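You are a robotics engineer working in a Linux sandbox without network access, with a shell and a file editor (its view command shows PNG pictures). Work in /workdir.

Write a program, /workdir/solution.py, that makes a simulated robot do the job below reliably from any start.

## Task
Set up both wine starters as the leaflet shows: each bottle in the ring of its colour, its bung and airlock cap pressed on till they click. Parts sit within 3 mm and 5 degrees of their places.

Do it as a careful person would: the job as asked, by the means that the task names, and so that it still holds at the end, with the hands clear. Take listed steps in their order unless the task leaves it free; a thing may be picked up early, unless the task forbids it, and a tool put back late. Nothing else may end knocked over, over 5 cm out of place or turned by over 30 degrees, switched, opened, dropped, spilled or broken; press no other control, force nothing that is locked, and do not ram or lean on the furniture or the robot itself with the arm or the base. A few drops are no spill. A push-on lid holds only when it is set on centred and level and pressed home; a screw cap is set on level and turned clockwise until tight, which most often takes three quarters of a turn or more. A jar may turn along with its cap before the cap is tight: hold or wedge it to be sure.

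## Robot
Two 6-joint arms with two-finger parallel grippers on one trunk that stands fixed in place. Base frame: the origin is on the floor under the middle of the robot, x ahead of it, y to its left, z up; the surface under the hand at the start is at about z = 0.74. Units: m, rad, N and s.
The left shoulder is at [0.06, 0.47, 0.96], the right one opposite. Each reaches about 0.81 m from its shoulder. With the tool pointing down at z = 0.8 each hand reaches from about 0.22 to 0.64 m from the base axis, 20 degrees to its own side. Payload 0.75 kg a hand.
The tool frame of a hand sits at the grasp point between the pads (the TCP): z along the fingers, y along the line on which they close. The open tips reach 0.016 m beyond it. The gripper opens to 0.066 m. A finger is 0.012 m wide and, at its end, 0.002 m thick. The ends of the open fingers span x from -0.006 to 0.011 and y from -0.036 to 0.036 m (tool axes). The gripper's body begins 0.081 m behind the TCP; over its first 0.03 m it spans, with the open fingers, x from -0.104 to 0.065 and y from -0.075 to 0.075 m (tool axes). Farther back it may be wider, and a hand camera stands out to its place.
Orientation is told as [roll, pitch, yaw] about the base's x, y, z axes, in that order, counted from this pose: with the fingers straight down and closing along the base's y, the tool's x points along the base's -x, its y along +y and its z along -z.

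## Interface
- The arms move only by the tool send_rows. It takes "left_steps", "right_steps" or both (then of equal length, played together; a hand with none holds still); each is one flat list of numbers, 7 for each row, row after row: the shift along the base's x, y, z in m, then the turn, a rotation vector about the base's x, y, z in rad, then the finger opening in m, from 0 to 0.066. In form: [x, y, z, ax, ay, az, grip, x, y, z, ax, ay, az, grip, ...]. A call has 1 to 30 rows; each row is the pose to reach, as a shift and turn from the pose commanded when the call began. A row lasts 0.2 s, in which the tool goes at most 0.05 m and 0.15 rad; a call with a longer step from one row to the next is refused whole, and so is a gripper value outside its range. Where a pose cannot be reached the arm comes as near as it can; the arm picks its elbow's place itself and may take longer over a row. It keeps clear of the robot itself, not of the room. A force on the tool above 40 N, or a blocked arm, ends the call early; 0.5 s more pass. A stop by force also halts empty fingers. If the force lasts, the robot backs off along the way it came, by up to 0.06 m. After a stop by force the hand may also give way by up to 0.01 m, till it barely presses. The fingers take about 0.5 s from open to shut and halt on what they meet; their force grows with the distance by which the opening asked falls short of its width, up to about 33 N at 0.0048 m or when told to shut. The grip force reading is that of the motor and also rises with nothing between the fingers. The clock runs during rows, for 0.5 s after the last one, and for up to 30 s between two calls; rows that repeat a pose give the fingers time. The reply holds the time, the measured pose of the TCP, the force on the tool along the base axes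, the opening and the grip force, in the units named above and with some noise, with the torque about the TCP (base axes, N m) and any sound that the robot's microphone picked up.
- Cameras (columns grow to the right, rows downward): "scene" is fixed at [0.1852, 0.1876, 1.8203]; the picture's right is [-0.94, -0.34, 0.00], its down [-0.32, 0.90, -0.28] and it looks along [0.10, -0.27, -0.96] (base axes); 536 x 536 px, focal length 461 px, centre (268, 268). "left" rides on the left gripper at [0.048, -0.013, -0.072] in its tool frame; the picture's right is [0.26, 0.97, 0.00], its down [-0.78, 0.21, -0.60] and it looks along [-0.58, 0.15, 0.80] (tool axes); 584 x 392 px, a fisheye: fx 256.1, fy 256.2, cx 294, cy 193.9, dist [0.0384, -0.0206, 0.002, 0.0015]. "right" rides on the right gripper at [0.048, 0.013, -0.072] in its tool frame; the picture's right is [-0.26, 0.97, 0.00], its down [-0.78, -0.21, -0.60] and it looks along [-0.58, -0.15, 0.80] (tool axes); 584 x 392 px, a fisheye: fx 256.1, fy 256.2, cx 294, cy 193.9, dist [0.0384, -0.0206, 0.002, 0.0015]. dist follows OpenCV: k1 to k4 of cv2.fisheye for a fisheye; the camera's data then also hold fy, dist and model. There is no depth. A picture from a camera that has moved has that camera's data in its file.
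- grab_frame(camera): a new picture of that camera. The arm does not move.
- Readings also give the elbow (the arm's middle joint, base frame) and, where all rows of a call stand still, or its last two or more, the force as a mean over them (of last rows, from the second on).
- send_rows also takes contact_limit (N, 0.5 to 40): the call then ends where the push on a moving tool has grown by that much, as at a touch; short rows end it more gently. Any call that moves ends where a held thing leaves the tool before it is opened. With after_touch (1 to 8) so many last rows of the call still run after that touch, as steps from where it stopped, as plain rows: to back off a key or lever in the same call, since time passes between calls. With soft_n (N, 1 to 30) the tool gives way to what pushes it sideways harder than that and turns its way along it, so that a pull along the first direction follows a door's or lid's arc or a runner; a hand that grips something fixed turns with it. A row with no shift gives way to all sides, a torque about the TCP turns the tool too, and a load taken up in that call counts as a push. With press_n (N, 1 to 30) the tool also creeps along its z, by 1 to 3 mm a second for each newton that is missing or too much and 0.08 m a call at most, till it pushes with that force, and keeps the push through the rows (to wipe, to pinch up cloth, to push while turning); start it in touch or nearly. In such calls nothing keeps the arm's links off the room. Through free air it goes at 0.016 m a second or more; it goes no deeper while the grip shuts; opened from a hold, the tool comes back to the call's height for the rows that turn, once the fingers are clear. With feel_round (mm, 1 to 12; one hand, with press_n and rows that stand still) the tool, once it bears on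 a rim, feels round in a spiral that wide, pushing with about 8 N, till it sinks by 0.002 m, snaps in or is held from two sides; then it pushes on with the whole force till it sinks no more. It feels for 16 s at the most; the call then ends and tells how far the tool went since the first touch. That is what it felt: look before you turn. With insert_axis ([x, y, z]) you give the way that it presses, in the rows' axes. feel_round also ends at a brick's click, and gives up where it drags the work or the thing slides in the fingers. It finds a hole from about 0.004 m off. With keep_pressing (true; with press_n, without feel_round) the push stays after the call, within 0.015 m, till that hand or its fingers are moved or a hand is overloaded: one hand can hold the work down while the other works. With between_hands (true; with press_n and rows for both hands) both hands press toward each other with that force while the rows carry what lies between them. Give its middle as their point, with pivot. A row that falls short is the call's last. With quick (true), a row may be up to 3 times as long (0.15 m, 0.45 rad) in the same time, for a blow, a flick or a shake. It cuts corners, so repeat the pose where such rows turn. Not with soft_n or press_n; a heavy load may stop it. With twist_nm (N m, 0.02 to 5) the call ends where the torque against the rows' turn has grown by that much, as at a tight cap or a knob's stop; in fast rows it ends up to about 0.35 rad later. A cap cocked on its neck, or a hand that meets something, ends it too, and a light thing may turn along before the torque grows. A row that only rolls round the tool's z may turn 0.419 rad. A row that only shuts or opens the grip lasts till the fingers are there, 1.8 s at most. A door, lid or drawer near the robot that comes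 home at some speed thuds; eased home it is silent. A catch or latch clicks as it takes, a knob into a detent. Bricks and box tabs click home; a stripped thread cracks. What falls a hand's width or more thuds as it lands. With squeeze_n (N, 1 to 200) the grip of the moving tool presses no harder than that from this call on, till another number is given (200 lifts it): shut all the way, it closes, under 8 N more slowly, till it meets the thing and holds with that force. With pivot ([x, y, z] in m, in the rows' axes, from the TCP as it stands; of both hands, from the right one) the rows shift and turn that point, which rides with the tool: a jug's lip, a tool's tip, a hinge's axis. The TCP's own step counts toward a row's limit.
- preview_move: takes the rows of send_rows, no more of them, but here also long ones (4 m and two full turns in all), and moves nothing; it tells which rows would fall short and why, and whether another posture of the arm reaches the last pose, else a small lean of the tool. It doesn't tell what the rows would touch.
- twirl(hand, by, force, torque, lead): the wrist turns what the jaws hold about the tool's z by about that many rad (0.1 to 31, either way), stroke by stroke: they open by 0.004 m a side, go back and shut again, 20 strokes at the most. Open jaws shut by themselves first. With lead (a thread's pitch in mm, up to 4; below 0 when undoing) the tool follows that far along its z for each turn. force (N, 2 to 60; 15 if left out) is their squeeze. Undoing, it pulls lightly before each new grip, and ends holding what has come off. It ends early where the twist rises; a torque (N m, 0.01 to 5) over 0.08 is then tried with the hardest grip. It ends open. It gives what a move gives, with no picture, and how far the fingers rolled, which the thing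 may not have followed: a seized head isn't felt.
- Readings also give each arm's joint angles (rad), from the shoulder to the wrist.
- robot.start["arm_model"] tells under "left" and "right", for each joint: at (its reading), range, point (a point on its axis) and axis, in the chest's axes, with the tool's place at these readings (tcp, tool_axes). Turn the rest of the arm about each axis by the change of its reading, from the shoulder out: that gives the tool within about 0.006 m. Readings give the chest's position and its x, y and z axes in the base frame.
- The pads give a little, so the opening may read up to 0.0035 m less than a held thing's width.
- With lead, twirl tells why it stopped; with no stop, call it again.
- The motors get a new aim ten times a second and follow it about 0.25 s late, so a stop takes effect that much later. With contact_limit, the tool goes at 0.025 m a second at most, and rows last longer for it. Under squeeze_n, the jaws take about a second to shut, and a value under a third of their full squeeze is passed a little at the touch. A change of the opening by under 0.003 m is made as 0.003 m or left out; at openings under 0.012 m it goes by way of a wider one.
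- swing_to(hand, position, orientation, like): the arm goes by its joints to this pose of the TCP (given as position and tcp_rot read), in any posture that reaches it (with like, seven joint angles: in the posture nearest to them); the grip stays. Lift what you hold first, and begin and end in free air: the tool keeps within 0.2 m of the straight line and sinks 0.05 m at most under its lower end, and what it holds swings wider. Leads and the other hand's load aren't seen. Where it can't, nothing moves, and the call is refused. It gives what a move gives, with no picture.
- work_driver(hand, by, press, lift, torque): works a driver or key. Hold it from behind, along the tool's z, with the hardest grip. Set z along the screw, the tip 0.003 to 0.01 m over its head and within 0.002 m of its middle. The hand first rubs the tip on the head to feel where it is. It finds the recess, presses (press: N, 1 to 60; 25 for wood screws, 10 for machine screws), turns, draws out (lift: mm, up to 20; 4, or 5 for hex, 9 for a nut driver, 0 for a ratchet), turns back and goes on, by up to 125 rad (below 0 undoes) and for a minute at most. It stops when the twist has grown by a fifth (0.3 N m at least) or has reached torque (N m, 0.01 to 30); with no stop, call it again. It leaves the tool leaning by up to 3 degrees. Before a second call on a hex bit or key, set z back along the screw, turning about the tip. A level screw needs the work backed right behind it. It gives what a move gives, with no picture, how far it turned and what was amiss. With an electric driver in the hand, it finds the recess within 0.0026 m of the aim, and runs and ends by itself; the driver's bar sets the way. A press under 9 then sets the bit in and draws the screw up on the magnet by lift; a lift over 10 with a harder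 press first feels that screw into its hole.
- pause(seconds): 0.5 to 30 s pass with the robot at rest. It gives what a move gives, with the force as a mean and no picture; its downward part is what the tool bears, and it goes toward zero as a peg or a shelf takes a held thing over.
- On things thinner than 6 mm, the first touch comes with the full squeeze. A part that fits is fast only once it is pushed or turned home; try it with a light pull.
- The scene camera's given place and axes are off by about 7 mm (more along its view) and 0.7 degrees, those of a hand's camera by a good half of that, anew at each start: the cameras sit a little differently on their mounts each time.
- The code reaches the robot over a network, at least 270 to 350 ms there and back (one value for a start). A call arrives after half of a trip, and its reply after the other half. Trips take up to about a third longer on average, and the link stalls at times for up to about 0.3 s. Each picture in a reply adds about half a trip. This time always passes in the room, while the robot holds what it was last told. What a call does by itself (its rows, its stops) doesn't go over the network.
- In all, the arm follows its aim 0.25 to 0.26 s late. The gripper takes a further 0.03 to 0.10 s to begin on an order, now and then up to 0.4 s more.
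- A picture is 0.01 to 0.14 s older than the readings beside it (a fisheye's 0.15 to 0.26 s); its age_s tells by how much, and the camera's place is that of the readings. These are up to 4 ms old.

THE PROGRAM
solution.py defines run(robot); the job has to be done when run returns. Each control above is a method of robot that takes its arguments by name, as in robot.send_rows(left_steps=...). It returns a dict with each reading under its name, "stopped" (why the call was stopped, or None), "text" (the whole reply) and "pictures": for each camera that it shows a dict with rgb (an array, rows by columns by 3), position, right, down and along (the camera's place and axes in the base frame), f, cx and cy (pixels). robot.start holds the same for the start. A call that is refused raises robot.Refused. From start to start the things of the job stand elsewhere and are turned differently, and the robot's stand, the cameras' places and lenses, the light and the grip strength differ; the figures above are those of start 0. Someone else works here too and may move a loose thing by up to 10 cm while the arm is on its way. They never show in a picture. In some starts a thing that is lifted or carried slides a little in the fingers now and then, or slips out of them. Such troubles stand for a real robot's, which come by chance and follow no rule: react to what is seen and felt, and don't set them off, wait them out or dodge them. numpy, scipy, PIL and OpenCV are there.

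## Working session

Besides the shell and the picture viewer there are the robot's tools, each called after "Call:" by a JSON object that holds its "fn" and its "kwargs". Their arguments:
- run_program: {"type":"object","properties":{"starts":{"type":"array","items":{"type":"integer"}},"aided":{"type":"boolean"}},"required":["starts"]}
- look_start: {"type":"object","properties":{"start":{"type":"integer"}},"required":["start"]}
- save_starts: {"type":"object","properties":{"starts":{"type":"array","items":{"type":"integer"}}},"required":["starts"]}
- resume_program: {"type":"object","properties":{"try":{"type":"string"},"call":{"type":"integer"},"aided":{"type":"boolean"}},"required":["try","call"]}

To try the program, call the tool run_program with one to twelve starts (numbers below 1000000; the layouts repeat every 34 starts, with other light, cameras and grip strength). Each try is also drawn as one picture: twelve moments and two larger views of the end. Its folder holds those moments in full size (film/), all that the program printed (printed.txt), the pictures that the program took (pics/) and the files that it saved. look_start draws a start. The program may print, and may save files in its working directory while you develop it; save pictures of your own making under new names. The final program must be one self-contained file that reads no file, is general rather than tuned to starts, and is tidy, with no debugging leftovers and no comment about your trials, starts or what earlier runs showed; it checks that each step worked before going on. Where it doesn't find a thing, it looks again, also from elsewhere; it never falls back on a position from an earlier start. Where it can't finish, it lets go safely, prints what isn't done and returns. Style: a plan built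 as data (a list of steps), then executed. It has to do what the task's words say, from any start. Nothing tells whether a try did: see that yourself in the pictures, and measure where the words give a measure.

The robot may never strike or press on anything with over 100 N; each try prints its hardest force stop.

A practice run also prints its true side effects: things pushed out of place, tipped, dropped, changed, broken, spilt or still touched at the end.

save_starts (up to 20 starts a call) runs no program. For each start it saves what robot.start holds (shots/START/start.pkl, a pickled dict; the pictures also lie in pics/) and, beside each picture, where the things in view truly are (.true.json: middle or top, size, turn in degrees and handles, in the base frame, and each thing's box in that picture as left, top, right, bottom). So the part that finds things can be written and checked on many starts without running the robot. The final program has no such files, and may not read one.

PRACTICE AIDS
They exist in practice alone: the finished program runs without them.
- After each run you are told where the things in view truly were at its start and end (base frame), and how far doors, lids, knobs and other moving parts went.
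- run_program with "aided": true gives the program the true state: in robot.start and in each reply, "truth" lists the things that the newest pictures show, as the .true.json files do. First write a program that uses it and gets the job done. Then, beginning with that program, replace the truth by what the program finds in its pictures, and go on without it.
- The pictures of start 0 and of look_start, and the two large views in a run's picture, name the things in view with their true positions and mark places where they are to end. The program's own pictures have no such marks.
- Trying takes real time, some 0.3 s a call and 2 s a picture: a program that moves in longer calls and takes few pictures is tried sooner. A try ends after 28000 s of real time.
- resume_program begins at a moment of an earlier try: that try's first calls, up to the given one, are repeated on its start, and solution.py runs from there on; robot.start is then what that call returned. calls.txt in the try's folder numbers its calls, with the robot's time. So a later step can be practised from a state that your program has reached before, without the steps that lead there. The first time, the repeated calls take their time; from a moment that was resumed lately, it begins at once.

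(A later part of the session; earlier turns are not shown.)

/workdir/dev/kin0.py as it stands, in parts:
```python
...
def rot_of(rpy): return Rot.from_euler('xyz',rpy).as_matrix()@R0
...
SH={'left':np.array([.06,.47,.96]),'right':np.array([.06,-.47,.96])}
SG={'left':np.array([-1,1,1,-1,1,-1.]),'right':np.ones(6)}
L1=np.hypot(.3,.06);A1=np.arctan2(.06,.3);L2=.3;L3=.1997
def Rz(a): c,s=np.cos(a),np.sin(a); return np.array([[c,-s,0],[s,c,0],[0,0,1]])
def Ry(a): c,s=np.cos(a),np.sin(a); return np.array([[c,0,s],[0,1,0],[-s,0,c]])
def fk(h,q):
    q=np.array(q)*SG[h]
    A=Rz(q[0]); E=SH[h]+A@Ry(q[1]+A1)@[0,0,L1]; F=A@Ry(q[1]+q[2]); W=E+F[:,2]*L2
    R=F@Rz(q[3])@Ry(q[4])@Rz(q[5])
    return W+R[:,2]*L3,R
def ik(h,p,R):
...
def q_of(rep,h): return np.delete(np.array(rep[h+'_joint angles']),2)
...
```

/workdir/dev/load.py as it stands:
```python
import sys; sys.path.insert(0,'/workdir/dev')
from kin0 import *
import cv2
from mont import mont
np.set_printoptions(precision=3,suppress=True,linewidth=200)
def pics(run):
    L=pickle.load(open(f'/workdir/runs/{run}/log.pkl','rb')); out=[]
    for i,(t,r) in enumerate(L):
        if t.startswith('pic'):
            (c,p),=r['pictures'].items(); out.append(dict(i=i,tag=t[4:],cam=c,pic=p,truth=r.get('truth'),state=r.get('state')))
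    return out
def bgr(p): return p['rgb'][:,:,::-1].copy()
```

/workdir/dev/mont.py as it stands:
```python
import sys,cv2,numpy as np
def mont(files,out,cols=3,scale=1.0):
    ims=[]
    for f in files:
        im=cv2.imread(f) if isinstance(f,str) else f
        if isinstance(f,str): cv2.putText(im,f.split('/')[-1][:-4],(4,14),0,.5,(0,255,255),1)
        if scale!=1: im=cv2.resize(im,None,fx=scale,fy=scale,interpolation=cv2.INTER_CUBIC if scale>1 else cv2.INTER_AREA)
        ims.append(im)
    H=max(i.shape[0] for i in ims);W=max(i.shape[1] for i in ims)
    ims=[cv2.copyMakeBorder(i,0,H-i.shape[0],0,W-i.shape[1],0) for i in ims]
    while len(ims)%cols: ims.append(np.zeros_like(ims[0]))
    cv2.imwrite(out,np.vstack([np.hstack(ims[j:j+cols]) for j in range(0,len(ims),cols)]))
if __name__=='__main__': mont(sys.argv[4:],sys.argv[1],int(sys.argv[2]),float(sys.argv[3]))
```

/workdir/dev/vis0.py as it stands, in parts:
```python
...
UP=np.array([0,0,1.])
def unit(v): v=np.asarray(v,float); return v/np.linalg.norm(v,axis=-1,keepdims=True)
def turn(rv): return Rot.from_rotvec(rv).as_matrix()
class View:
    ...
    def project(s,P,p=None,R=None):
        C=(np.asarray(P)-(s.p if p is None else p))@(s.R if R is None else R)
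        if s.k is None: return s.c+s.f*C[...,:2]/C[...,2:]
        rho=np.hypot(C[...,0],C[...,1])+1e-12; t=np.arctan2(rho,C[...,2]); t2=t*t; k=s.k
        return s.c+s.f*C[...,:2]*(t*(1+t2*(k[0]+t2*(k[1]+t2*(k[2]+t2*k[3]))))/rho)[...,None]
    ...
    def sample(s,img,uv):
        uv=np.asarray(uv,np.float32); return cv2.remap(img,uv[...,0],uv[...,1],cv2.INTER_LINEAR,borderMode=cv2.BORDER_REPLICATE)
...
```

```bash
cd /workdir; cat >> dev/vis0.py <<'E'

def frame(a):
    x=unit(np.cross([0.3,1,0.1] if abs(a[1])<.9 else [1,0,0],a)); return x,np.cross(a,x)
def hidden(X,eye,foot,a,solids):
    """whether the sight line from X to the eye passes through one of the cylinders (z0,z1,r)"""
    d=eye-X; o=X-foot; oz=o@a; dz=d@a; dz=np.where(abs(dz)<1e-9,1e-9,dz); op=o-oz[:,None]*a; dp=d-dz[:,None]*a
    out=np.zeros(len(X),bool); tm=-(op*dp).sum(1)/((dp*dp).sum(1)+1e-12)
    for z0,z1,r in solids:
        ta=(z0+2e-5-oz)/dz; tb=(z1-2e-5-oz)/dz; lo=np.maximum(np.minimum(ta,tb),0); hi=np.minimum(np.maximum(ta,tb),1)
        t=np.clip(tm,lo,hi); out|=(lo<hi)&(np.linalg.norm(op+t[:,None]*dp,axis=1)<r-2e-5)
    return out
def circle(foot,a,z,r,n):
    x,y=frame(a); t=np.arange(n)*2*np.pi/n; e=np.cos(t)[:,None]*x+np.sin(t)[:,None]*y
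    return foot+z*a+r*e,np.cross(a,e),e
def flanks(foot,a,z0,z1,r,eye,n):
    d=eye-foot; d=d-a*(d@a); D=np.linalg.norm(d)
    if D<=r*1.02: return np.zeros((0,3)),np.zeros((0,3)),np.zeros((0,3))
    u=d/D; w=np.cross(a,u); c=r/D; s=np.sqrt(1-c*c); z=z0+(z1-z0)*(np.arange(n)+.5)/n
    e=np.repeat([c*u+s*w,c*u-s*w],n,0)
    return foot+np.tile(z,2)[:,None]*a+r*e,np.tile(a,(2*n,1)),e
def normals(v,X,T,E,**k):
    uv=v.project(X,**k); t=unit(v.project(X+1e-4*T,**k)-uv); n=np.c_[t[:,1],-t[:,0]]
    n*=np.where(((v.project(X+1e-4*E,**k)-uv)*n).sum(1)<0,-1,1)[:,None]
    return uv,n
def peaks(v,uv,n,reach,img=None,sign=0):
    """offset along the normal and strength of the best edge"""
    s=np.arange(-reach-1,reach+1.01,.5); P=v.sample(v.soft if img is None else img,uv[:,None]+s[None,:,None]*n[:,None])
    G=P[:,2:]-P[:,:-2]; s=s[1:-1]
    G=np.linalg.norm(G,axis=2) if G.ndim==3 else (np.abs(G) if np.ndim(sign)==0 and sign==0 else G*np.reshape(sign,(-1,1)))
    top=(G[:,1:-1]>=G[:,:-2])&(G[:,1:-1]>G[:,2:]); W=np.where(top,G[:,1:-1],0)*np.exp(-.5*(s[1:-1]/reach)**2)
    i=W.argmax(1)+1; k=np.arange(len(uv)); a,b,c=G[k,i-1],G[k,i],G[k,i+1]
    return s[i]+.25*(a-c)/np.minimum(a-2*b+c,-1e-6),np.where(W.max(1)>0,b,0)
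E
cat > dev/cal1.py <<'E'
import sys; sys.path.insert(0,'/workdir/dev')
from load import *
from vis0 import *
from scipy.optimize import least_squares
from scipy import ndimage as ndi
def feats(v):
    I=v.soft+4; c=I/I.sum(2,keepdims=True); r,g,b=c[...,0],c[...,1],c[...,2]
    return dict(red=(r-g>.24),yellow=(g-b>.22)&(r-g<.16)&(r>.42),purple=(b-g>.10)&(r-g>.04))
def blobs(m,amin=25):
    n,l,st,ce=cv2.connectedComponentsWithStats(m.astype(np.uint8))
    return [(ce[i],st[i]) for i in range(1,n) if st[i,4]>=amin]
def boardpts(t):
    c=np.array(t['centre']);A=Rz(np.radians(t['yaw'])); return c,A
def model(T,eye):
    """3D edge samples of opaque things"""
    out=[]
    for t in T:
        c=np.array(t['centre']); f=np.array([c[0],c[1],.74])
        if t['name']=='airlock cap': S=[(0,.012,.0215)]
        elif t['name']=='bored bung': S=[(0,.017,.0135),(.017,.029,.0185)]
        elif t['name']=='airlock bell': S=[(0,.030,.011)]
        elif t['name']=='bottle board':
            c,A=boardpts(t)
            for s in(-1,1):
                f=np.array([c[0],c[1],.74])+A[:,0]*.07*s
                for r in(.036,.044): out.append(circle(f,UP,.032,r,40))
            cs=[np.array([c[0],c[1],.74+HB])+A@[sx*.135,sy*.06,0] for sx,sy in[(1,1),(-1,1),(-1,-1),(1,-1)]]
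            for i in range(4):
                a,b=cs[i],cs[(i+1)%4]; tt=unit(b-a); e=np.cross(tt,UP); X=a+(b-a)*np.linspace(.05,.95,20)[:,None]
                if (eye-a)@e>0: X=X-[0,0,HB]
                out.append((X,np.tile(tt,(20,1)),np.tile(e,(20,1))))
            continue
        else: continue
        for z0,z1,r in S:
            for X,Tn,E in(circle(f,UP,z0,r,24),circle(f,UP,z1,r,24),flanks(f,UP,z0,z1,r,eye,4)):
                k=~hidden(X,eye,f,UP,S)&~hidden(X-unit(eye-X)*.05+E*.001*0,X,f,UP,S)
                out.append((X[k],Tn[k],E[k]))
    return [np.vstack(x) for x in zip(*out)]
HB=.014
def solve(v,T,show=False):
    X,Tn,E=model(T,v.p)
    dark=cv2.dilate((v.soft.max(2)<42).astype(np.uint8),np.ones((7,7),np.uint8))
    g=np.hypot(*[np.linalg.norm(cv2.Sobel(v.soft,cv2.CV_32F,*d),axis=2) for d in((1,0),(0,1))])
    gx=cv2.Sobel(v.soft,cv2.CV_32F,1,0)/8;gy=cv2.Sobel(v.soft,cv2.CV_32F,0,1)/8
    def pose(x): return dict(p=v.p+x[:3],R=turn(x[3:])@v.R)
    def good(uv): return (uv[:,0]>8)&(uv[:,0]<575)&(uv[:,1]>4)&(uv[:,1]<387)&(v.sample(dark,uv[None])[0]==0)
    uv,n=normals(v,X,Tn,E)
    # coarse: image shift
    sh=np.stack(np.meshgrid(np.arange(-36,37,1.5),np.arange(-36,37,1.5)),-1).reshape(-1,2)
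    best=[]
    for roll in(-4,-2,0,2,4):
        x=np.r_[0,0,0,v.R[:,2]*np.radians(roll)]; uv,n=normals(v,X,Tn,E,**pose(x))
        U=uv[None]+sh[:,None]; sc=np.minimum(np.linalg.norm(v.sample(gx,U)*n[None,:,:1]+v.sample(gy,U)*n[None,:,1:],axis=2),10)*(v.sample(dark,U)==0)
        i=sc.sum(1).argmax(); k=good(uv+sh[i]); tgt=uv+sh[i]
        x=least_squares(lambda x:np.r_[(v.project(X[k],**pose(x))-tgt[k]).ravel()*.1,x[:3]/.003],x).x
        for reach in(6,5,4,3,2,1.5,1.5):
            uv,n=normals(v,X,Tn,E,**pose(x)); d,w=peaks(v,uv,n,reach); k=good(uv)&(w>5); e=uv+d[:,None]*n
            if k.sum()<30: break
            x=least_squares(lambda x:np.r_[((v.project(X[k],**pose(x))-e[k])*n[k]).sum(1),x[:3]/.03],x,loss='cauchy',f_scale=reach/3,x_scale=.01).x
        else:
            r=((v.project(X[k],**pose(x))-e[k])*n[k]).sum(1); best.append(((abs(r)<.7).sum(),good(uv).sum(),x))
    if not best: return None
    return max(best,key=lambda b:b[0])
if __name__=='__main__':
    for run in sys.argv[1:]:
        L=pickle.load(open(f'runs/{run}/log.pkl','rb')); T=L[0][1]['truth']; res=[]; ims=[]
        for p in pics(run):
            if p['tag'] in('view','near'):
                v=View(p['pic']); r=solve(v,T)
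                if r is None: continue
                x=r[2]; h=p['cam']; tcp=np.array(p['state'][h+'_position'])
                res.append(dict(h=h,tag=p['tag'],i=p['i'],n=r[0],m=r[1],x=x,p=v.p,R=v.R,tcp=tcp,Rt=rot_of(p['state'][h+'_tcp_rot']),q=q_of(p['state'],h)))
                if len(ims)<6 and p['i']%5==0:
                    im=bgr(p['pic']); X=model(T,v.p)[0]
                    for u in v.project(X,p=v.p+x[:3],R=turn(x[3:])@v.R): cv2.circle(im,(int(u[0]+.5),int(u[1]+.5)),0,(0,255,0),-1)
                    ims.append(im)
        pickle.dump(res,open(f'dev/cal_{run}.pkl','wb')); mont(ims,'v/m.png',3)
        for r in res[::2]:
            dt=r['p']+r['x'][:3]+turn(r['x'][3:])@(r['tcp']-r['p'])-r['tcp']
            print(r['h'][0],r['tag'],r['n'],r['m'],'cam',np.round(r['x'][:3]*1e3,1),'tcp',np.round(dt*1e3,1),'rot',np.round(np.degrees(r['x'][3:]),1),'tool',np.round(np.degrees(r['Rt'].T@r['x'][3:]),1),np.round(r['q'],1))
E
time python3 dev/cal1.py 007_start24
```

```text
l view 145 212 cam [ -7.8   9.6 -17.7] tcp [ -4.6   9.2 -15.4] rot [ 0.7 -2.9 -1.5] tool [-2.2 -2.   1.5] [ 0.7 -0.1  1.9 -0.   1.3  0.1]
l view 259 409 cam [ 0.4  1.5 -7.6] tcp [ 1.6  2.6 -8.2] rot [ 1.1 -1.6 -0.5] tool [-1.6  0.9  0.8] [ 0.9 -0.1  1.7  0.1  1.4 -0.5]
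l near 213 299 cam [-15.4   8.   -9.6] tcp [-12.2   7.9  -6.4] rot [ 1. -3. -1.] tool [-1.3 -2.8  1.2] [ 0.9  0.4  1.2 -0.1  1.5  0.7]
l near 177 233 cam [-14.6   7.1  -8.5] tcp [-11.8   7.2  -5.4] rot [ 1.  -2.7 -0.8] tool [-1.1 -2.5  1.2] [ 0.9  0.4  1.1 -0.1  1.5  0.8]
l view 217 352 cam [-3.7  5.4 -6.3] tcp [-2.9  6.4 -5.9] rot [ 1.3 -0.8 -0.5] tool [-1.4 -0.1  0.7] [ 0.6  0.   1.6 -0.   1.4  0.1]
l view 186 311 cam [-10.5   3.4  -6.7] tcp [-8.3  4.6 -4.4] rot [ 1.4 -2.1 -0.2] tool [-1.8 -1.7  0.5] [ 1.   0.3  1.4 -0.2  1.3  0.7]
l near 187 283 cam [-2.9  6.1 -2.6] tcp [-2.2  6.4 -1.9] rot [ 1.3 -0.7 -0.9] tool [-1.2 -0.4  1.1] [ 1.   0.3  1.4 -0.2  1.3  0.7]
l view 222 334 cam [-5.2  0.7 -4.7] tcp [-5.1  0.9 -5. ] rot [ 1.5 -1.4 -0.5] tool [-1.2  0.5  1.7] [ 0.6 -0.1  2.1  0.5  0.6 -0.7]
l view 245 367 cam [-1.8  2.5 -8.9] tcp [ 0.4  3.5 -8.6] rot [ 1.  -2.  -0.4] tool [-2.2  0.2  0.5] [ 1.1  0.3  1.3  0.   1.4 -0.1]
l near 160 255 cam [-9.9  4.3 -5.4] tcp [-7.5  5.8 -4.4] rot [ 1.4 -2.  -0.2] tool [-2.4 -0.4  0.4] [ 0.7  0.1  1.6  0.   1.3 -0.1]
l near 165 276 cam [-10.3   3.4  -6.2] tcp [-7.8  5.  -5.1] rot [ 1.4 -2.2 -0.1] tool [-2.5 -0.4  0.4] [ 0.7  0.1  1.7  0.   1.3 -0.1]
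l view 187 288 cam [-12.7   4.6  -0.6] tcp [-11.    6.6   0.4] rot [ 1.7 -1.5  0.1] tool [-2.2 -0.5  0.2] [ 0.4  0.2  1.4  0.   1.4 -0.1]
l view 266 411 cam [ 0.3  5.3 -6.7] tcp [ 1.2  5.4 -5.5] rot [ 1.  -1.3 -0.6] tool [-1.1 -0.8  1.1] [ 1.1  0.1  1.6 -0.3  1.2  0.8]
l near 260 387 cam [ 1.2  5.2 -6.3] tcp [ 1.9  5.3 -5.3] rot [ 1.  -1.1 -0.6] tool [-1.  -0.6  1.1] [ 1.1  0.1  1.6 -0.3  1.1  0.8]
l view 199 304 cam [-7.6  0.4 -4.9] tcp [-6.3  1.5 -5.5] rot [ 1.4 -1.9 -0.1] tool [-1.9  0.9  1.1] [ 0.5  0.2  1.5  0.4  1.1 -0.9]
l view 196 260 cam [-5.6  1.1 -8.4] tcp [-4.7  1.4 -6.3] rot [ 1.1 -2.2 -0.2] tool [-1.6 -1.1  1.5] [ 1.2  0.1  1.7 -0.5  0.9  0.8]
l near 161 257 cam [-6.3  0.3 -7.5] tcp [-5.3  1.  -7.7] rot [ 1.2 -2.  -0.3] tool [-1.8  0.5  1.4] [ 0.6  0.2  1.6  0.4  0.9 -0.8]
l near 182 308 cam [-4.6 -0.2 -9.5] tcp [-4.1  0.2 -9.7] rot [ 1.1 -1.8 -0.5] tool [-1.5  0.5  1.5] [ 0.7  0.1  1.6  0.4  0.9 -0.7]
l view 243 340 cam [-6.8  1.8 -5.8] tcp [-6.4  2.1 -5.8] rot [ 1.5 -1.4 -0.4] tool [-1.4  0.3  1.5] [ 0.5 -0.2  2.   0.4  0.7 -0.7]
r view 164 207 cam [ 5.5 -1.1 -9.8] tcp [  2.6  -0.8 -11.6] rot [ 0.5  2.3 -0.4] tool [-1.5  1.8  0.5] [ 0.4 -0.   1.7  0.   1.4 -0.1]
r view 230 353 cam [-11.7  -2.6 -13.8] tcp [-11.4  -2.8 -13.7] rot [-0.1 -0.2 -0. ] tool [ 0.2 -0.1 -0. ] [ 1.1  0.4  1.2 -0.1  1.5  0.5]
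r near 214 351 cam [ -6.4  -1.2 -12.1] tcp [ -6.9  -1.8 -12.6] rot [-0.3  0.5 -0.3] tool [-0.   0.6  0.3] [ 1.1  0.4  1.2 -0.   1.5  0.5]
r view 120 188 cam [-16.4  -4.4 -14.1] tcp [-14.7  -4.2 -13.3] rot [ 0.6 -0.9 -0.9] tool [ 0.5 -0.9  0.9] [ 0.7  0.4  1.1  0.   1.6 -0.3]
r view 134 191 cam [  0.3  -0.9 -11. ] tcp [  0.   -1.5 -11.9] rot [ 0.4  0.7 -0.6] tool [-0.1  0.5  0.8] [ 0.9 -0.6  2.4 -0.5  0.9  0.8]
r near 140 233 cam [-13.7  -2.  -12.7] tcp [-11.9  -2.4 -12.7] rot [-0.2 -0.7 -1. ] tool [0.9 0.2 0.9] [ 1.1  0.5  1.   0.1  1.5 -0.5]
r near 123 211 cam [-13.9  -6.8 -17.3] tcp [-11.8  -6.2 -16.3] rot [ 0.7 -1.3 -0.6] tool [ 1.3 -0.7  0.5] [ 1.   0.5  1.   0.   1.5 -0.5]
r view 182 270 cam [ -5.1   4.4 -13.4] tcp [ -4.    2.5 -13.8] rot [-0.3  0.1 -1.5] tool [0.9 0.3 1.2] [ 1.3  0.4  1.4 -0.3  0.9  0.7]
r view 105 155 cam [ -5.9  -1.6 -17.9] tcp [ -6.2  -0.5 -16.6] rot [ 1.2  0.4 -0.1] tool [-0.5 -1.1  0.3] [ 0.7  0.6  0.9  0.2  1.4 -0.8]
r near 98 155 cam [-14.3   0.6  -8.9] tcp [-12.3   0.3  -8.6] rot [-0.  -0.8 -1. ] tool [ 1.1 -0.2  0.7] [ 0.7  0.6  0.9  0.3  1.4 -0.8]
r view 150 226 cam [ -0.1  -1.8 -18.6] tcp [ -0.4  -1.3 -18.5] rot [ 1.   0.7 -0.3] tool [-0.9 -0.3  0.8] [ 1.  -0.2  2.  -0.   0.9  0.1]
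r view 141 208 cam [ -7.3   4.3 -12.8] tcp [ -6.3   4.3 -11.7] rot [ 0.8 -0.1 -0.7] tool [ 0.4 -0.8  0.6] [ 0.6 -0.1  2.1  0.7  0.8 -1.2]
r near 227 333 cam [-2.5 -1.6 -9.8] tcp [ -3.6  -1.9 -11. ] rot [-0.1  1.1 -0.3] tool [-0.6  0.9  0.4] [ 1.1  0.3  1.2 -0.1  1.5  0.4]
r near 200 302 cam [-15.5  -3.4 -15.2] tcp [-14.6  -3.3 -14.4] rot [-0.1 -0.8  0.1] tool [ 0.6 -0.6 -0.2] [ 1.   0.3  1.2 -0.1  1.5  0.4]
r view 131 186 cam [-12.5  -1.8 -11.5] tcp [-11.5  -2.  -10.7] rot [ 0.8 -0.4 -1. ] tool [-0.1 -0.8  1.1] [ 0.5  0.3  1.4  0.1  1.2 -0.2]
r view 124 187 cam [-15.9  -3.1 -19.4] tcp [-13.4  -2.1 -17. ] rot [ 1.  -2.4 -0.1] tool [ 1.7 -1.9 -0.4] [ 0.6  0.1  1.8  0.2  1.1 -0.6]
r near 118 171 cam [  0.4  -6.7 -20.1] tcp [ -0.7  -4.4 -18.6] rot [ 2.5  1.4 -0.3] tool [-2.1 -1.7  0.8] [ 0.6  0.1  1.8  0.2  1.  -0.6]
r view 174 279 cam [-16.7  -2.5 -14.3] tcp [-15.4  -3.  -13.7] rot [-0.2 -0.9 -0.4] tool [ 0.8 -0.5  0.4] [ 1.1  0.6  0.8 -0.   1.7  0.3]
real	0m41.004s
user	0m41.212s
sys	0m3.376s
```

View /workdir/v/m.png

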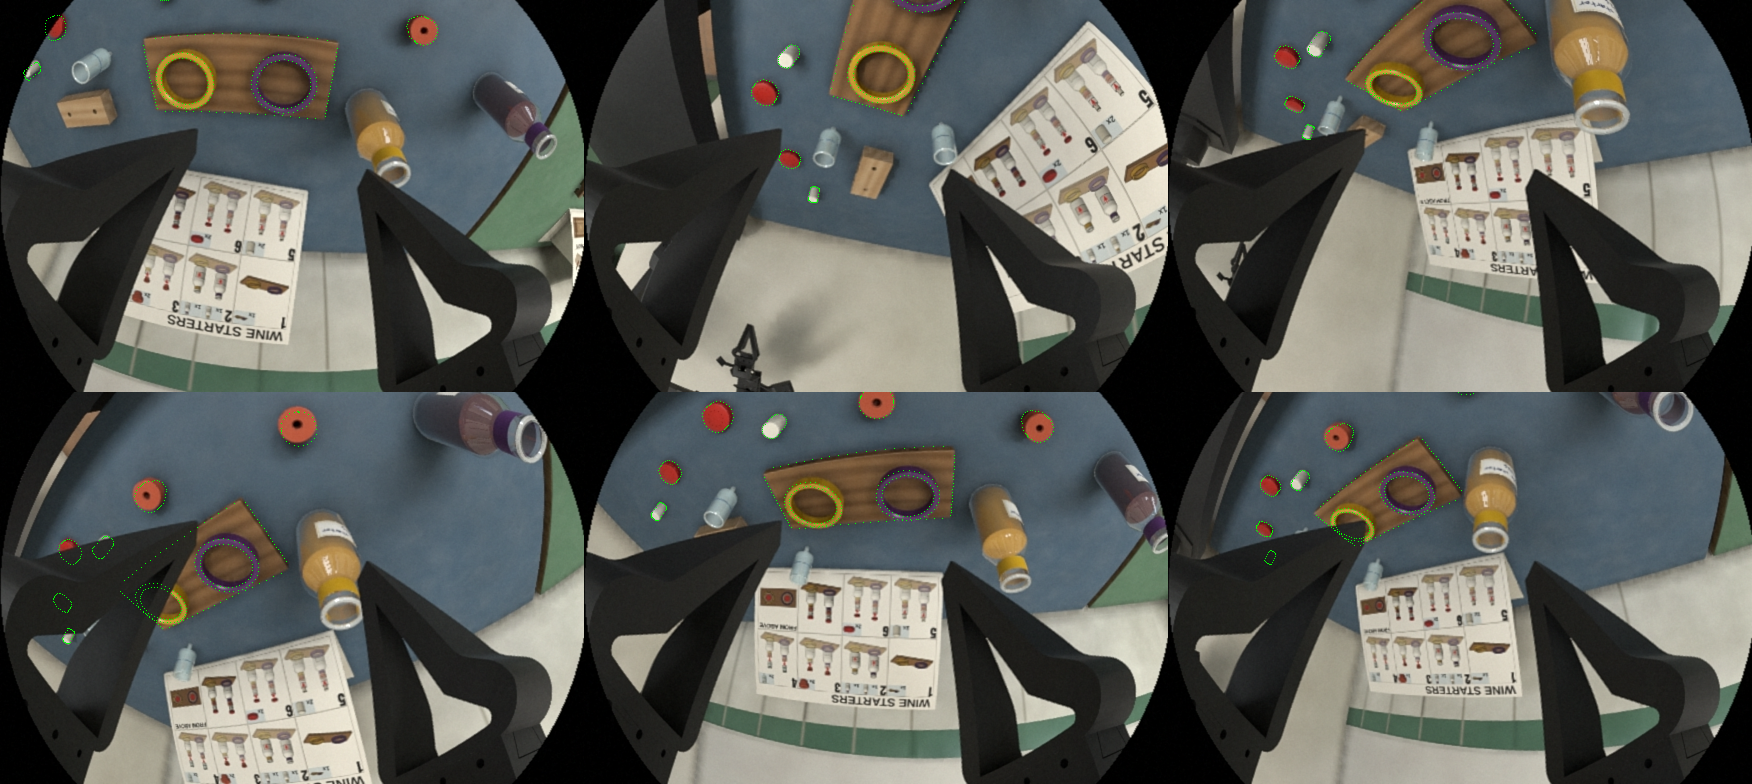

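```bash
cd /workdir; cat > dev/cal2.py <<'E'
import sys; sys.path.insert(0,'/workdir/dev')
from load import *
from vis0 import *
from scipy.optimize import least_squares
import scipy.sparse as sp
G0=dict(ri=.036,ro=.044,sp=.07,hb=.014,hr=.032,bl=.135,bw=.06,capr=.0215,bungr=.0185,plugr=.0135,plugh=.017,bellr=.011,f=0,cx=0,cy=0,k1=0,yaw=0)
GN=list(G0)
def model(T,eye,g,off,mask=None):
    out=[];masks=[];j=0
    for it,t in enumerate(T):
        c=np.array(t['centre'])+np.r_[off[it],0]; f=np.array([c[0],c[1],.74]); parts=[]
        if t['name']=='airlock cap': S=[(0,.012,g['capr'])]
        elif t['name']=='bored bung': S=[(0,g['plugh'],g['plugr']),(g['plugh'],.029,g['bungr'])]
        elif t['name']=='airlock bell': S=[(0,.030,g['bellr'])]
        elif t['name']=='bottle board':
            A=Rz(np.radians(t['yaw'])+g['yaw']); S=None
            for s in(-1,1):
                f=np.array([c[0],c[1],.74])+A[:,0]*g['sp']*s
                X,Tn,E=circle(f,UP,g['hr'],g['ri'],40); parts.append((X,Tn,E,((eye-X)*E).sum(1)>0))
                X,Tn,E=circle(f,UP,g['hr'],g['ro'],40); parts.append((X,Tn,E,((eye-X)*E).sum(1)<0))
                X,Tn,E=circle(f,UP,g['hb'],g['ro'],40); parts.append((X,Tn,E,((eye-X)*E).sum(1)>0))
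            cs=[np.array([c[0],c[1],.74+g['hb']])+A@[sx*g['bl'],sy*g['bw'],0] for sx,sy in[(1,1),(-1,1),(-1,-1),(1,-1)]]
            for i in range(4):
                a,b=cs[i],cs[(i+1)%4]; tt=unit(b-a); e=np.cross(tt,UP); X=a+(b-a)*np.linspace(.05,.95,16)[:,None]
                fr=(eye-a)@e>0
                parts.append((X,np.tile(tt,(16,1)),np.tile(e,(16,1)),np.ones(16,bool)))
                parts.append((X-[0,0,g['hb']],np.tile(tt,(16,1)),np.tile(e,(16,1)),np.full(16,unit(eye-a)@e>.35)))
        else: continue
        for z0,z1,r in S or []:
            for X,Tn,E in(circle(f,UP,z0,r,20),circle(f,UP,z1,r,20),flanks(f,UP,z0,z1,r,eye,3)):
                parts.append((X,Tn,E,None if mask is not None else ~hidden(X,eye,f,UP,S)&~hidden(X-unit(eye-X)*.05,X,f,UP,S)))
        out+=parts
    X,Tn,E=[np.vstack([o[i] for o in out]) for i in range(3)]
    return X,Tn,E,(mask if mask is not None else np.concatenate([o[3] for o in out]))
def run(name,h,free_lens=True):
    L=pickle.load(open(f'runs/{name}/log.pkl','rb')); T=L[0][1]['truth']
    P={p['i']:p for p in pics(name)}; R=[r for r in pickle.load(open(f'dev/cal_{name}.pkl','rb')) if r['h']==h and r['n']>.5*r['m'] and r['n']>90]
    V=[View(P[r['i']]['pic']) for r in R]; f0,c0,k0=V[0].f.copy(),V[0].c.copy(),np.array(V[0].k)
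    dark=[cv2.dilate((v.soft.max(2)<42).astype(np.uint8),np.ones((7,7),np.uint8)) for v in V]
    y=np.zeros(len(GN)+2*len(T)); xs=np.array([r['x'] for r in R])
    pr=np.array([{'f':.02,'cx':4,'cy':4,'k1':.02,'yaw':.006,'bl':1e-4,'hr':3e-4,'bw':3e-4}.get(k,.002) for k in GN]+[3e-4]*2*len(T))
    if not free_lens: pr[[GN.index(k) for k in('f','cx','cy','k1')]]=1e-7
    def unpack(y):
        g={k:G0[k]+y[i] for i,k in enumerate(GN)}; return g,y[len(GN):].reshape(-1,2)
    def lens(v,g): v.f=f0*(1+g['f']); v.c=c0+[g['cx'],g['cy']]; v.k=k0+[g['k1'],0,0,0]
    def pose(v,x): return dict(p=v.p+x[:3],R=turn(x[3:])@v.R)
    for reach in(3,2.5,2,1.5,1.5,1.5):
        g,off=unpack(y); N=len(y)+6*len(V); H=np.zeros((N,N)); b=np.zeros(N); rs=[]
        for j,(v,x) in enumerate(zip(V,xs)):
            lens(v,g); eye=v.p+x[:3]; X,Tn,E,m=model(T,eye,g,off); uv,n=normals(v,X,Tn,E,**pose(v,x))
            uv=np.nan_to_num(uv); d,w=peaks(v,uv,n,reach)
            k=m&(w>5)&(uv[:,0]>8)&(uv[:,0]<575)&(uv[:,1]>4)&(uv[:,1]<387)&(v.sample(dark[j],uv[None])[0]==0)
            J=[]
            for i in range(len(y)):
                y2=y.copy();e=pr[i]*1e-2;y2[i]+=e;g2,o2=unpack(y2);lens(v,g2)
                if i>=len(GN) and T[(i-len(GN))//2]['name'] not in('airlock cap','bored bung','airlock bell','bottle board'): J.append(np.zeros(k.sum()));continue
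                X2=model(T,eye,g2,o2,m)[0]; J.append(((v.project(X2[k],**pose(v,x))-uv[k])*n[k]).sum(1)/e)
            lens(v,g)
            for i in range(6):
                x2=x.copy();x2[i]+=1e-5; J.append(((v.project(X[k],**pose(v,x2))-uv[k])*n[k]).sum(1)/1e-5)
            J=np.array(J).T; W=1/(1+(d[k]/(reach/3))**2)/.5**2; idx=np.r_[np.arange(len(y)),len(y)+6*j+np.arange(6)]
            H[np.ix_(idx,idx)]+=J.T@(J*W[:,None]); b[idx]+=J.T@(W*d[k]); rs.append(d[k])
        H[:len(y),:len(y)]+=np.diag(1/pr**2); b[:len(y)]-=y/pr**2
        s=np.linalg.solve(H,b); y+=s[:len(y)]; xs=xs+s[len(y):].reshape(-1,6)
    C=np.sqrt(np.diag(np.linalg.inv(H))); g,off=unpack(y)
    print(name,h,len(V),'med res %.3f'%np.median(abs(np.concatenate(rs))),' '.join(f"{k}={g[k]*(1 if k in('cx','cy') else 1e3):.2f}" for k in GN),'sd f %.1f cx %.2f'%(C[GN.index('f')]*1e3,C[GN.index('cx')]))
    for r,x,s in zip(R,xs,C[len(y):].reshape(-1,6)): r['x']=x; r['sd']=s
    pickle.dump(R,open(f'dev/cal2_{name}_{h}.pkl','wb'))
if __name__=='__main__':
    for h in SH: run(sys.argv[1],h,len(sys.argv)<3)
E
export OMP_NUM_THREADS=1
(python3 dev/cal1.py 007_start19 >/dev/null; python3 dev/cal2.py 007_start19) & (python3 dev/cal1.py 007_start42 >/dev/null;  python3 dev/cal2.py 007_start42); wait; time python3 dev/cal2.py 007_start24
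```

```text
007_start42 left 36 med res 0.223 ri=36.76 ro=43.05 sp=70.01 hb=12.41 hr=32.18 bl=134.72 bw=58.20 capr=20.50 bungr=18.82 plugr=8.02 plugh=27.06 bellr=10.00 f=2.01 cx=-5.25 cy=-3.98 k1=1.95 yaw=-3.76 sd f 1.3 cx 1.05
007_start42 right 36 med res 0.290 ri=35.78 ro=43.41 sp=69.49 hb=12.96 hr=31.78 bl=134.73 bw=61.54 capr=21.11 bungr=18.77 plugr=11.88 plugh=15.71 bellr=10.78 f=-1.46 cx=2.03 cy=-1.35 k1=4.19 yaw=2.46 sd f 1.7 cx 0.81
007_start19 left 37 med res 0.275 ri=36.84 ro=42.76 sp=69.84 hb=12.09 hr=32.63 bl=134.72 bw=62.27 capr=20.72 bungr=18.91 plugr=12.02 plugh=15.60 bellr=10.63 f=-4.77 cx=-1.53 cy=-3.16 k1=-1.59 yaw=0.14 sd f 1.4 cx 0.66
007_start19 right 37 med res 0.296 ri=36.30 ro=43.10 sp=69.65 hb=12.07 hr=32.63 bl=134.97 bw=60.78 capr=21.10 bungr=18.66 plugr=11.22 plugh=15.85 bellr=10.87 f=6.30 cx=-2.26 cy=-2.02 k1=-3.57 yaw=7.26 sd f 1.5 cx 0.74
007_start24 left 36 med res 0.263 ri=36.59 ro=42.91 sp=69.79 hb=12.41 hr=32.66 bl=134.58 bw=62.47 capr=20.62 bungr=19.18 plugr=12.48 plugh=27.28 bellr=10.63 f=-8.70 cx=-1.81 cy=-5.98 k1=-1.09 yaw=-1.29 sd f 1.4 cx 0.78
007_start24 right 37 med res 0.285 ri=36.18 ro=42.82 sp=69.28 hb=12.83 hr=33.62 bl=134.85 bw=62.21 capr=21.05 bungr=18.92 plugr=12.83 plugh=15.92 bellr=10.72 f=-5.59 cx=1.48 cy=-1.95 k1=0.68 yaw=2.95 sd f 1.8 cx 0.88
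real	0m30.982s
user	0m30.791s
sys	0m0.184s
```

```bash
cd /workdir; cat > dev/cal3.py <<'E'
import sys; sys.path.insert(0,'/workdir/dev')
from load import *
from vis0 import *
from scipy.optimize import least_squares
np.set_printoptions(precision=1)
def grav(h,q):
    q=q*SG[h]; A=Rz(q[0]); E=SH[h]+A@Ry(q[1]+A1)@[0,0,L1]; F=A@Ry(q[1]+q[2]); W=E+F[:,2]*L2
    F5=F@Rz(q[3]); R=F5@Ry(q[4])@Rz(q[5])
    ax=[UP,A[:,1],A[:,1],F[:,2],F5[:,1],R[:,2]]; pt=[SH[h],SH[h],E,W,W,W]
    ms=[((SH[h]+E)/2+(E-SH[h])*.15,.8,1),((E+W)/2,.7,2),(W+R@[-.02,0,.07],.75,5)]
    return np.array([sum(np.cross(c-pt[j],[0,0,-9.81*m])@ax[j] for c,m,l in ms if l>=j) for j in range(6)])*SG[h]
for name in['007_start24','007_start19','007_start42']:
  for h in SH:
    R=pickle.load(open(f'dev/cal2_{name}_{h}.pkl','rb')); R=[r for r in R if np.degrees(r['sd'][3:].max())<.35]
    def res(x,raw=False):
        o=[]
        for r in R:
            p0,Ra=fk(h,r['q']); cp=Ra.T@(r['p']-r['tcp']) ; g=grav(h,r['q'])
            dq=x[:6]+g*x[12:18]; p1,R1=fk(h,r['q']+dq)
            pp=r['tcp']+p1-p0+R1@(cp+x[6:9]); dR=R1@turn(x[9:12])@Ra.T
            e=np.r_[r['p']+r['x'][:3]-pp,Rot.from_matrix(turn(r['x'][3:])@dR.T).as_rotvec()]
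            if not raw:
                d=np.array([.43,0,.75])-r['p']; e=np.r_[(e[:3]+np.cross(e[3:],d))/.001,e[3:]/.006]
            o.append(e)
        return np.array(o) if raw else np.r_[np.ravel(o),x[:6]/.03,x[6:9]/.003,x[9:12]/.02,x[12:]/np.array([1e-6,.01,.01,.05,.05,.05])]
    s=least_squares(res,np.zeros(18),loss='soft_l1',x_scale=.01); x=s.x; e=res(x,True)
    print(name,h,len(R),'dq',np.degrees(x[:6]),'flex deg/Nm',np.degrees(x[12:]).round(2),'cam',x[6:9]*1e3,np.degrees(x[9:12]))
    print('    raw rot',np.degrees(np.mean([r['Rt'].T@r['x'][3:] for r in R],0)),np.degrees(np.std([r['Rt'].T@r['x'][3:] for r in R],0)),'resid',1.48*np.median(abs(e[:,:3]),0)*1e3,1.48*np.degrees(np.median(abs(e[:,3:]),0)), 'at board',1.48*np.median(abs(res(x)[:6*len(R)].reshape(-1,6)[:,:3]),0))
E
export OMP_NUM_THREADS=1
python3 dev/cal2.py 007_start19 f & python3 dev/cal2.py 007_start42 f; wait; python3 dev/cal2.py 007_start24 f; python3 dev/cal3.py
python3 - <<'E'
import sys; sys.path.insert(0,'/workdir/dev')
from load import *
from scipy.optimize import least_squares
for name in['007_start24','007_start19','007_start42']:
  for h in SH:
    M=np.mean([p['pic']['rgb'].mean(2) for p in pics(name) if p['cam']==h],0); pts=[]
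    for y in range(5,200,3):
        r=M[y]; 
        for side in(r,r[::-1]):
            i=np.argmax(side>12+side[0])
            if 3<i<150: pts.append((i if side is r else 583-i,y))
    pts=np.array(pts,float); x=least_squares(lambda x:np.hypot(*(pts-x[:2]).T)-x[2],[294,194,290],loss='soft_l1').x; print(name,h,x)
E
```

```text
007_start42 left 36 med res 0.222 ri=36.73 ro=43.13 sp=70.07 hb=12.60 hr=32.23 bl=134.74 bw=58.23 capr=20.52 bungr=18.87 plugr=7.46 plugh=26.89 bellr=10.02 f=0.00 cx=-0.00 cy=-0.00 k1=0.00 yaw=-1.04 sd f 0.0 cx 0.00
007_start42 right 36 med res 0.293 ri=35.77 ro=43.43 sp=69.51 hb=13.13 hr=31.88 bl=134.73 bw=61.68 capr=21.11 bungr=18.80 plugr=11.95 plugh=15.83 bellr=10.83 f=0.00 cx=0.00 cy=-0.00 k1=0.00 yaw=4.72 sd f 0.0 cx 0.00
007_start19 left 37 med res 0.275 ri=36.84 ro=42.83 sp=69.96 hb=12.33 hr=32.89 bl=134.85 bw=62.34 capr=20.70 bungr=18.86 plugr=12.10 plugh=15.37 bellr=10.66 f=-0.00 cx=-0.00 cy=-0.00 k1=-0.00 yaw=0.01 sd f 0.0 cx 0.00
007_start19 right 37 med res 0.291 ri=36.24 ro=43.14 sp=69.62 hb=12.17 hr=32.67 bl=134.95 bw=60.85 capr=21.11 bungr=18.67 plugr=11.37 plugh=15.77 bellr=10.88 f=0.00 cx=-0.00 cy=0.00 k1=-0.00 yaw=8.51 sd f 0.0 cx 0.00
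007_start24 left 36 med res 0.256 ri=36.64 ro=43.04 sp=70.02 hb=13.16 hr=33.11 bl=134.71 bw=62.15 capr=20.59 bungr=19.16 plugr=12.29 plugh=27.40 bellr=10.64 f=-0.00 cx=-0.00 cy=-0.00 k1=0.00 yaw=-1.20 sd f 0.0 cx 0.00
007_start24 right 37 med res 0.290 ri=36.20 ro=42.87 sp=69.34 hb=12.98 hr=33.84 bl=134.87 bw=62.24 capr=21.06 bungr=18.94 plugr=12.87 plugh=15.93 bellr=10.74 f=-0.00 cx=0.00 cy=-0.00 k1=-0.00 yaw=3.87 sd f 0.0 cx 0.00
007_start24 left 36 dq [ 0.5 -0.8  0.6 -1.3 -0.3 -0.3] flex deg/Nm [ 0.   0.1 -0.   0.   0.9 -0.2] cam [1.6 3.3 5. ] [-0.4  0.1 -0.2]
    raw rot [-1.3  0.1  1. ] [0.5 0.7 0.3] resid [0.8 0.6 1.1] [0.1 0.2 0.1] at board [0.5 0.4 0.7]
007_start24 right 36 dq [-0.2 -0.4 -1.1  0.8  0.6  0.1] flex deg/Nm [ 0.   0.1  0.3  0.  -0.4 -0.3] cam [ 3.6  1.4 11. ] [ 0.2  0.  -0. ]
    raw rot [-0.3  0.2  0.5] [0.4 0.6 0.2] resid [0.9 1.  0.8] [0.2 0.2 0.1] at board [0.3 0.5 0.6]
007_start19 left 37 dq [ 1.  -0.5  2.4 -2.2 -1.9  2.8] flex deg/Nm [ 0.   0.1 -0.5  0.5  0.6 -0. ] cam [-0.7 -1.1 -2.9] [-0.3 -0.3 -0.6]
    raw rot [-2.1 -1.5 -1.7] [0.8 1.  0.5] resid [1.9 1.6 1.8] [0.2 0.2 0.3] at board [0.9 1.  0.9]
007_start19 right 36 dq [ 0.4  0.8 -1.2 -2.   1.4  0.5] flex deg/Nm [-0.  -0.   0.2  0.2  0.1  0.2] cam [ 2.7 -0.7 -4.3] [ 0.3 -0.1  0.4]
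    raw rot [ 1.7  1.3 -0.2] [1.1 1.4 0.5] resid [1.7 1.7 1.6] [0.4 0.2 0.1] at board [0.6 0.4 1. ]
007_start42 left 36 dq [ 0.1 -1.   0.3  0.9 -0.7  0.9] flex deg/Nm [ 0.   0.1 -0.   0.2  0.  -0.3] cam [ 3.7 -3.7 -2.8] [-0.   0.1 -0.2]
    raw rot [ 0.5 -1.  -1.5] [0.7 0.4 0.2] resid [1.1 1.2 1. ] [0.2 0.1 0.2] at board [0.4 0.9 0.5]
007_start42 right 26 dq [ 0.2 -1.   0.9  0.8 -1.2  0.1] flex deg/Nm [-0.   0.  -0.   1.  -0.4 -0. ] cam [-0.4  3.7  0.9] [ 0.8 -0.2 -0.3]
    raw rot [ 0.3 -1.3  0. ] [1.1 0.6 0.2] resid [3.  1.7 2.5] [0.3 0.6 0.1] at board [0.5 0.8 0.5]
007_start24 left [294.094 194.056 294.174]
007_start24 right [293.788 192.084 292.341]
007_start19 left [294.272 193.08  293.42 ]
007_start19 right [293.927 194.432 294.286]
007_start42 left [293.947 193.463 292.901]
007_start42 right [294.037 192.491 293.776]
```

```bash
cd /workdir; cat > dev/dyn1.py <<'E'
import sys; sys.path.insert(0,'/workdir/dev')
from load import *
UP=np.array([0,0,1.])
def jac(h,q):
    q=q*SG[h]; A=Rz(q[0]); E=SH[h]+A@Ry(q[1]+A1)@[0,0,L1]; F=A@Ry(q[1]+q[2]); W=E+F[:,2]*L2
    F5=F@Rz(q[3]); R=F5@Ry(q[4])@Rz(q[5]); P=W+L3*R[:,2]
    ax=np.array([UP,A[:,1],A[:,1],F[:,2],F5[:,1],R[:,2]]); pt=np.array([SH[h],SH[h],E,W,W,W])
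    J=np.c_[np.cross(ax,P-pt),ax].T
    def g(c,l): return np.array([np.cross(c-pt[j],-UP)@ax[j] if j<=l else 0 for j in range(6)])
    G=np.array([g(E,1),g(W,2),g(P,5),g(W+R[:,0]*.1,5)-g(W,5)])
    return J,G,q
np.set_printoptions(precision=2)
for name in['007_start24','007_start19','007_start42','005_start24']:
  L=pickle.load(open(f'runs/{name}/log.pkl','rb'))
  for h in SH:
    D=[];prev=None
    for t,r in L[1:]:
        if h+'_position' not in r: continue
        qc=ik(h,*r['cmd'][h])
        if qc is None: continue
        J,G,qm=jac(h,q_of(r,h)); qc=qc*SG[h]
        if prev is not None and (t=='jmove:'+h or (t in('step','rand') and h=='right')):
            D.append((qc-qm,J.T@np.r_[r[h+'_force'],r[h+'_torque']],G,qm-prev))
        prev=qm
    if len(D)<10: continue
    e,tau,G,dq=[np.array(x) for x in zip(*D)]
    print(name,h,len(D))
    for j in range(6):
        A=np.c_[tau[:,j],G[:,:,j]]; c=np.linalg.lstsq(np.r_[A,np.eye(5)*1e-2],np.r_[e[:,j],np.zeros(5)],rcond=None)[0]
        k=abs(dq[:,j])>(.02 if '007' in name else .002); s=np.sign(dq[k,j]); sag=G[k,:,j]@c[1:]
        B=np.c_[s,s*abs(sag)]; fr=(e[k,j]-sag)
        print('   q%d kp %.1f'%(j+1,-1/c[0]),'sag',c[1:]*1e3,'res %.1f'%(np.std(A@c-e[:,j])*1e3),'| band %.1f +- %.1f'%(np.mean(fr*s)*1e3,np.std(fr*s)*1e3),'up %.1f dn %.1f'%(np.mean(fr[s>0])*1e3,np.mean(fr[s<0])*1e3),'meansag %.1f'%(sag.mean()*1e3), 'vs load',np.linalg.lstsq(B,fr,rcond=None)[0]*[1e3,1]) if k.sum()>3 else 0
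E
python3 dev/dyn1.py 2>&1 | grep -v Warn
```

```text
007_start24 left 37
   q1 kp 180.9 sag [0. 0. 0. 0.] res 5.7 | band 5.2 +- 4.6 up 5.0 dn -5.6 meansag 0.0 vs load [5.25 0.  ]
   q2 kp 463.9 sag [ 115.8  -147.3    43.54 -145.68] res 10.5 | band 7.8 +- 6.5 up 8.7 dn -6.5 meansag -15.3 vs load [15.53 -0.51]
   q3 kp 380.4 sag [ -0.   120.14 -72.2  227.02] res 8.9 | band 9.0 +- 7.9 up 8.8 dn -9.1 meansag -8.2 vs load [1.9  0.86]
   q4 kp 501.9 sag [   0.     -0.   -104.8   -29.69] res 3.5 | band 1.6 +- 3.5 up 2.0 dn -1.3 meansag -0.8 vs load [1.24 0.18]
   q5 kp 2258.4 sag [ 0.   -0.    6.7  32.64] res 5.7 | band 0.8 +- 6.2 up 1.1 dn -0.6 meansag -2.2 vs load [ 2.45 -0.73]
   q6 kp 15.7 sag [  0.    0.    0.  216.1] res 4.6 | band 5.5 +- 5.5 up 5.1 dn -6.0 meansag 0.0 vs load [ 5.98 -1.29]
007_start24 right 37
   q1 kp 1163.3 sag [0. 0. 0. 0.] res 5.2 | band 3.5 +- 3.6 up 3.0 dn -4.0 meansag 0.0 vs load [3.5 0. ]
   q2 kp -787.3 sag [ 20.17  37.8  -33.46 275.32] res 10.9 | band 8.1 +- 7.9 up 8.7 dn -7.4 meansag -19.0 vs load [32.71 -1.29]
   q3 kp 427.2 sag [  -0.   -116.54   26.01 -209.68] res 9.1 | band 8.4 +- 9.4 up 6.9 dn -10.0 meansag -8.4 vs load [-11.22   2.33]
   q4 kp 432.3 sag [  -0.     -0.   -124.83  -23.74] res 3.2 | band 1.0 +- 3.2 up 1.7 dn -0.3 meansag 0.7 vs load [ 1.28 -0.1 ]
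   q5 kp -8087.6 sag [ 0.   -0.   22.32 19.85] res 6.0 | band 2.2 +- 6.0 up 2.1 dn -2.3 meansag -0.8 vs load [ 5.21 -3.15]
   q6 kp 26.6 sag [  0.     0.    -0.   542.25] res 5.5 | band 4.9 +- 4.7 up 5.3 dn -4.5 meansag -0.1 vs load [ 5.01 -0.11]
007_start19 left 37
   q1 kp 228.9 sag [0. 0. 0. 0.] res 3.5 | band 3.3 +- 2.6 up 3.6 dn -3.1 meansag 0.0 vs load [3.3 0. ]
   q2 kp -5993.8 sag [  9.59 -12.8    7.77 145.26] res 8.6 | band 6.0 +- 4.8 up 6.5 dn -5.4 meansag -13.2 vs load [-0.98  0.53]
   q3 kp 349.5 sag [ -0.    -4.36 -26.37 -32.23] res 6.2 | band 9.6 +- 6.5 up 7.6 dn -12.0 meansag -7.3 vs load [-5.39  2.05]
   q4 kp 4817.5 sag [   0.      0.   -111.07   -7.17] res 3.7 | band 0.8 +- 4.1 up 2.0 dn 0.1 meansag 0.3 vs load [ 1.21 -0.17]
   q5 kp -1557.7 sag [ -0.    -0.   -49.37  11.64] res 4.7 | band 1.6 +- 4.9 up 2.5 dn -1.0 meansag -2.9 vs load [ 4.12 -0.84]
   q6 kp 22.1 sag [  0.     0.    -0.   168.93] res 5.0 | band 5.3 +- 5.2 up 4.4 dn -6.1 meansag -0.0 vs load [ 6.29 -7.26]
007_start19 right 37
   q1 kp 166.7 sag [0. 0. 0. 0.] res 5.2 | band 5.0 +- 3.4 up 4.2 dn -5.7 meansag 0.0 vs load [4.98 0.  ]
   q2 kp 492.0 sag [ 12.33   2.22 -23.94  60.69] res 7.3 | band 4.5 +- 4.2 up 5.5 dn -3.3 meansag -12.7 vs load [-6.72  0.88]
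   q3 kp 404.8 sag [ -0.   -26.33  11.33  61.38] res 5.3 | band 8.7 +- 4.2 up 8.6 dn -8.8 meansag -8.9 vs load [8.34 0.04]
   q4 kp -712.8 sag [  -0.      0.   -179.9   -56.28] res 3.3 | band 0.6 +- 3.2 up 0.5 dn -0.6 meansag 0.5 vs load [0.46 0.03]
   q5 kp -42925.7 sag [ -0.    -0.   -90.2  -20.66] res 5.2 | band 1.8 +- 5.1 up 0.9 dn -2.4 meansag -2.2 vs load [-0.08  0.67]
   q6 kp 14.5 sag [  0.     0.     0.   188.03] res 5.3 | band 7.3 +- 4.6 up 8.1 dn -6.6 meansag 0.0 vs load [7.25 0.25]
007_start42 left 37
   q1 kp 305.9 sag [0. 0. 0. 0.] res 3.3 | band 3.2 +- 1.9 up 4.1 dn -2.0 meansag 0.0 vs load [3.15 0.  ]
   q2 kp 465.6 sag [  60.99  -41.37  -34.47 -167.32] res 7.5 | band 5.9 +- 4.4 up 5.1 dn -7.1 meansag -11.0 vs load [1.71 0.38]
   q3 kp 349.6 sag [  0.   -57.97  12.23 -60.09] res 4.1 | band 8.0 +- 3.8 up 7.1 dn -8.6 meansag -7.7 vs load [2.43 0.72]
   q4 kp -451.8 sag [   0.      0.   -149.37  -43.79] res 3.5 | band 1.7 +- 3.1 up 1.1 dn -2.3 meansag -1.3 vs load [ 1.93 -0.08]
   q5 kp 10728.7 sag [  0.     0.   -70.56 -11.86] res 3.8 | band 1.9 +- 3.5 up 1.7 dn -2.1 meansag -3.1 vs load [0.36 0.48]
   q6 kp 23.1 sag [  0.     0.    -0.   454.66] res 4.2 | band 6.0 +- 3.6 up 6.6 dn -5.5 meansag 0.2 vs load [ 6.57 -0.73]
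007_start42 right 37
   q1 kp 207.3 sag [0. 0. 0. 0.] res 4.2 | band 3.9 +- 2.8 up 4.2 dn -3.5 meansag 0.0 vs load [3.87 0.  ]
   q2 kp 656.8 sag [ 68.1   37.17 -92.01 -42.8 ] res 9.0 | band 7.7 +- 4.9 up 6.2 dn -9.3 meansag -15.0 vs load [ 9.07 -0.09]
   q3 kp 359.4 sag [ -0.    43.59 -60.49  21.11] res 3.3 | band 8.2 +- 2.9 up 7.7 dn -8.6 meansag -9.3 vs load [10.96 -0.3 ]
   q4 kp -306.9 sag [  0.    -0.   -86.27   3.97] res 3.6 | band 2.6 +- 3.1 up 2.3 dn -3.2 meansag 0.4 vs load [ 3.45 -0.34]
   q5 kp -1091.2 sag [ 0.    0.    2.95 13.86] res 2.7 | band 1.8 +- 2.7 up 2.5 dn -1.0 meansag -1.0 vs load [1.66 0.11]
   q6 kp 18.4 sag [  0.    0.   -0.  303.9] res 4.0 | band 6.6 +- 4.5 up 8.4 dn -4.5 meansag -0.0 vs load [ 8.04 -3.15]
005_start24 right 216
   q1 kp 123.4 sag [0. 0. 0. 0.] res 3.4 | band 5.8 +- 2.2 up 5.2 dn -6.4 meansag 0.0 vs load [5.76 0.  ]
   q2 kp 1243.1 sag [-829.89 -690.28  742.12   56.05] res 8.3 | band 10.5 +- 4.2 up 9.4 dn -11.9 meansag -18.0 vs load [5.   0.31]
   q3 kp 334.7 sag [ -0.   156.5  -72.8  297.36] res 3.4 | band 8.4 +- 3.4 up 7.8 dn -9.1 meansag -7.1 vs load [8.26 0.02]
   q4 kp -594.3 sag [  0.    -0.   938.82 -39.17] res 2.3 | band 2.1 +- 4.0 up 5.5 dn 1.3 meansag 0.5 vs load [1.9  0.18]
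   q5 kp -1217.5 sag [ -0.    -0.   -17.86  30.07] res 2.5 | band 1.9 +- 2.3 up 1.8 dn -2.0 meansag -4.1 vs load [-0.07  0.47]
   q6 kp 24.1 sag [  0.     0.     0.   279.73] res 4.8 | band 4.2 +- 5.2 up 1.2 dn -7.3 meansag 0.0 vs load [  6.22 -47.07]
```

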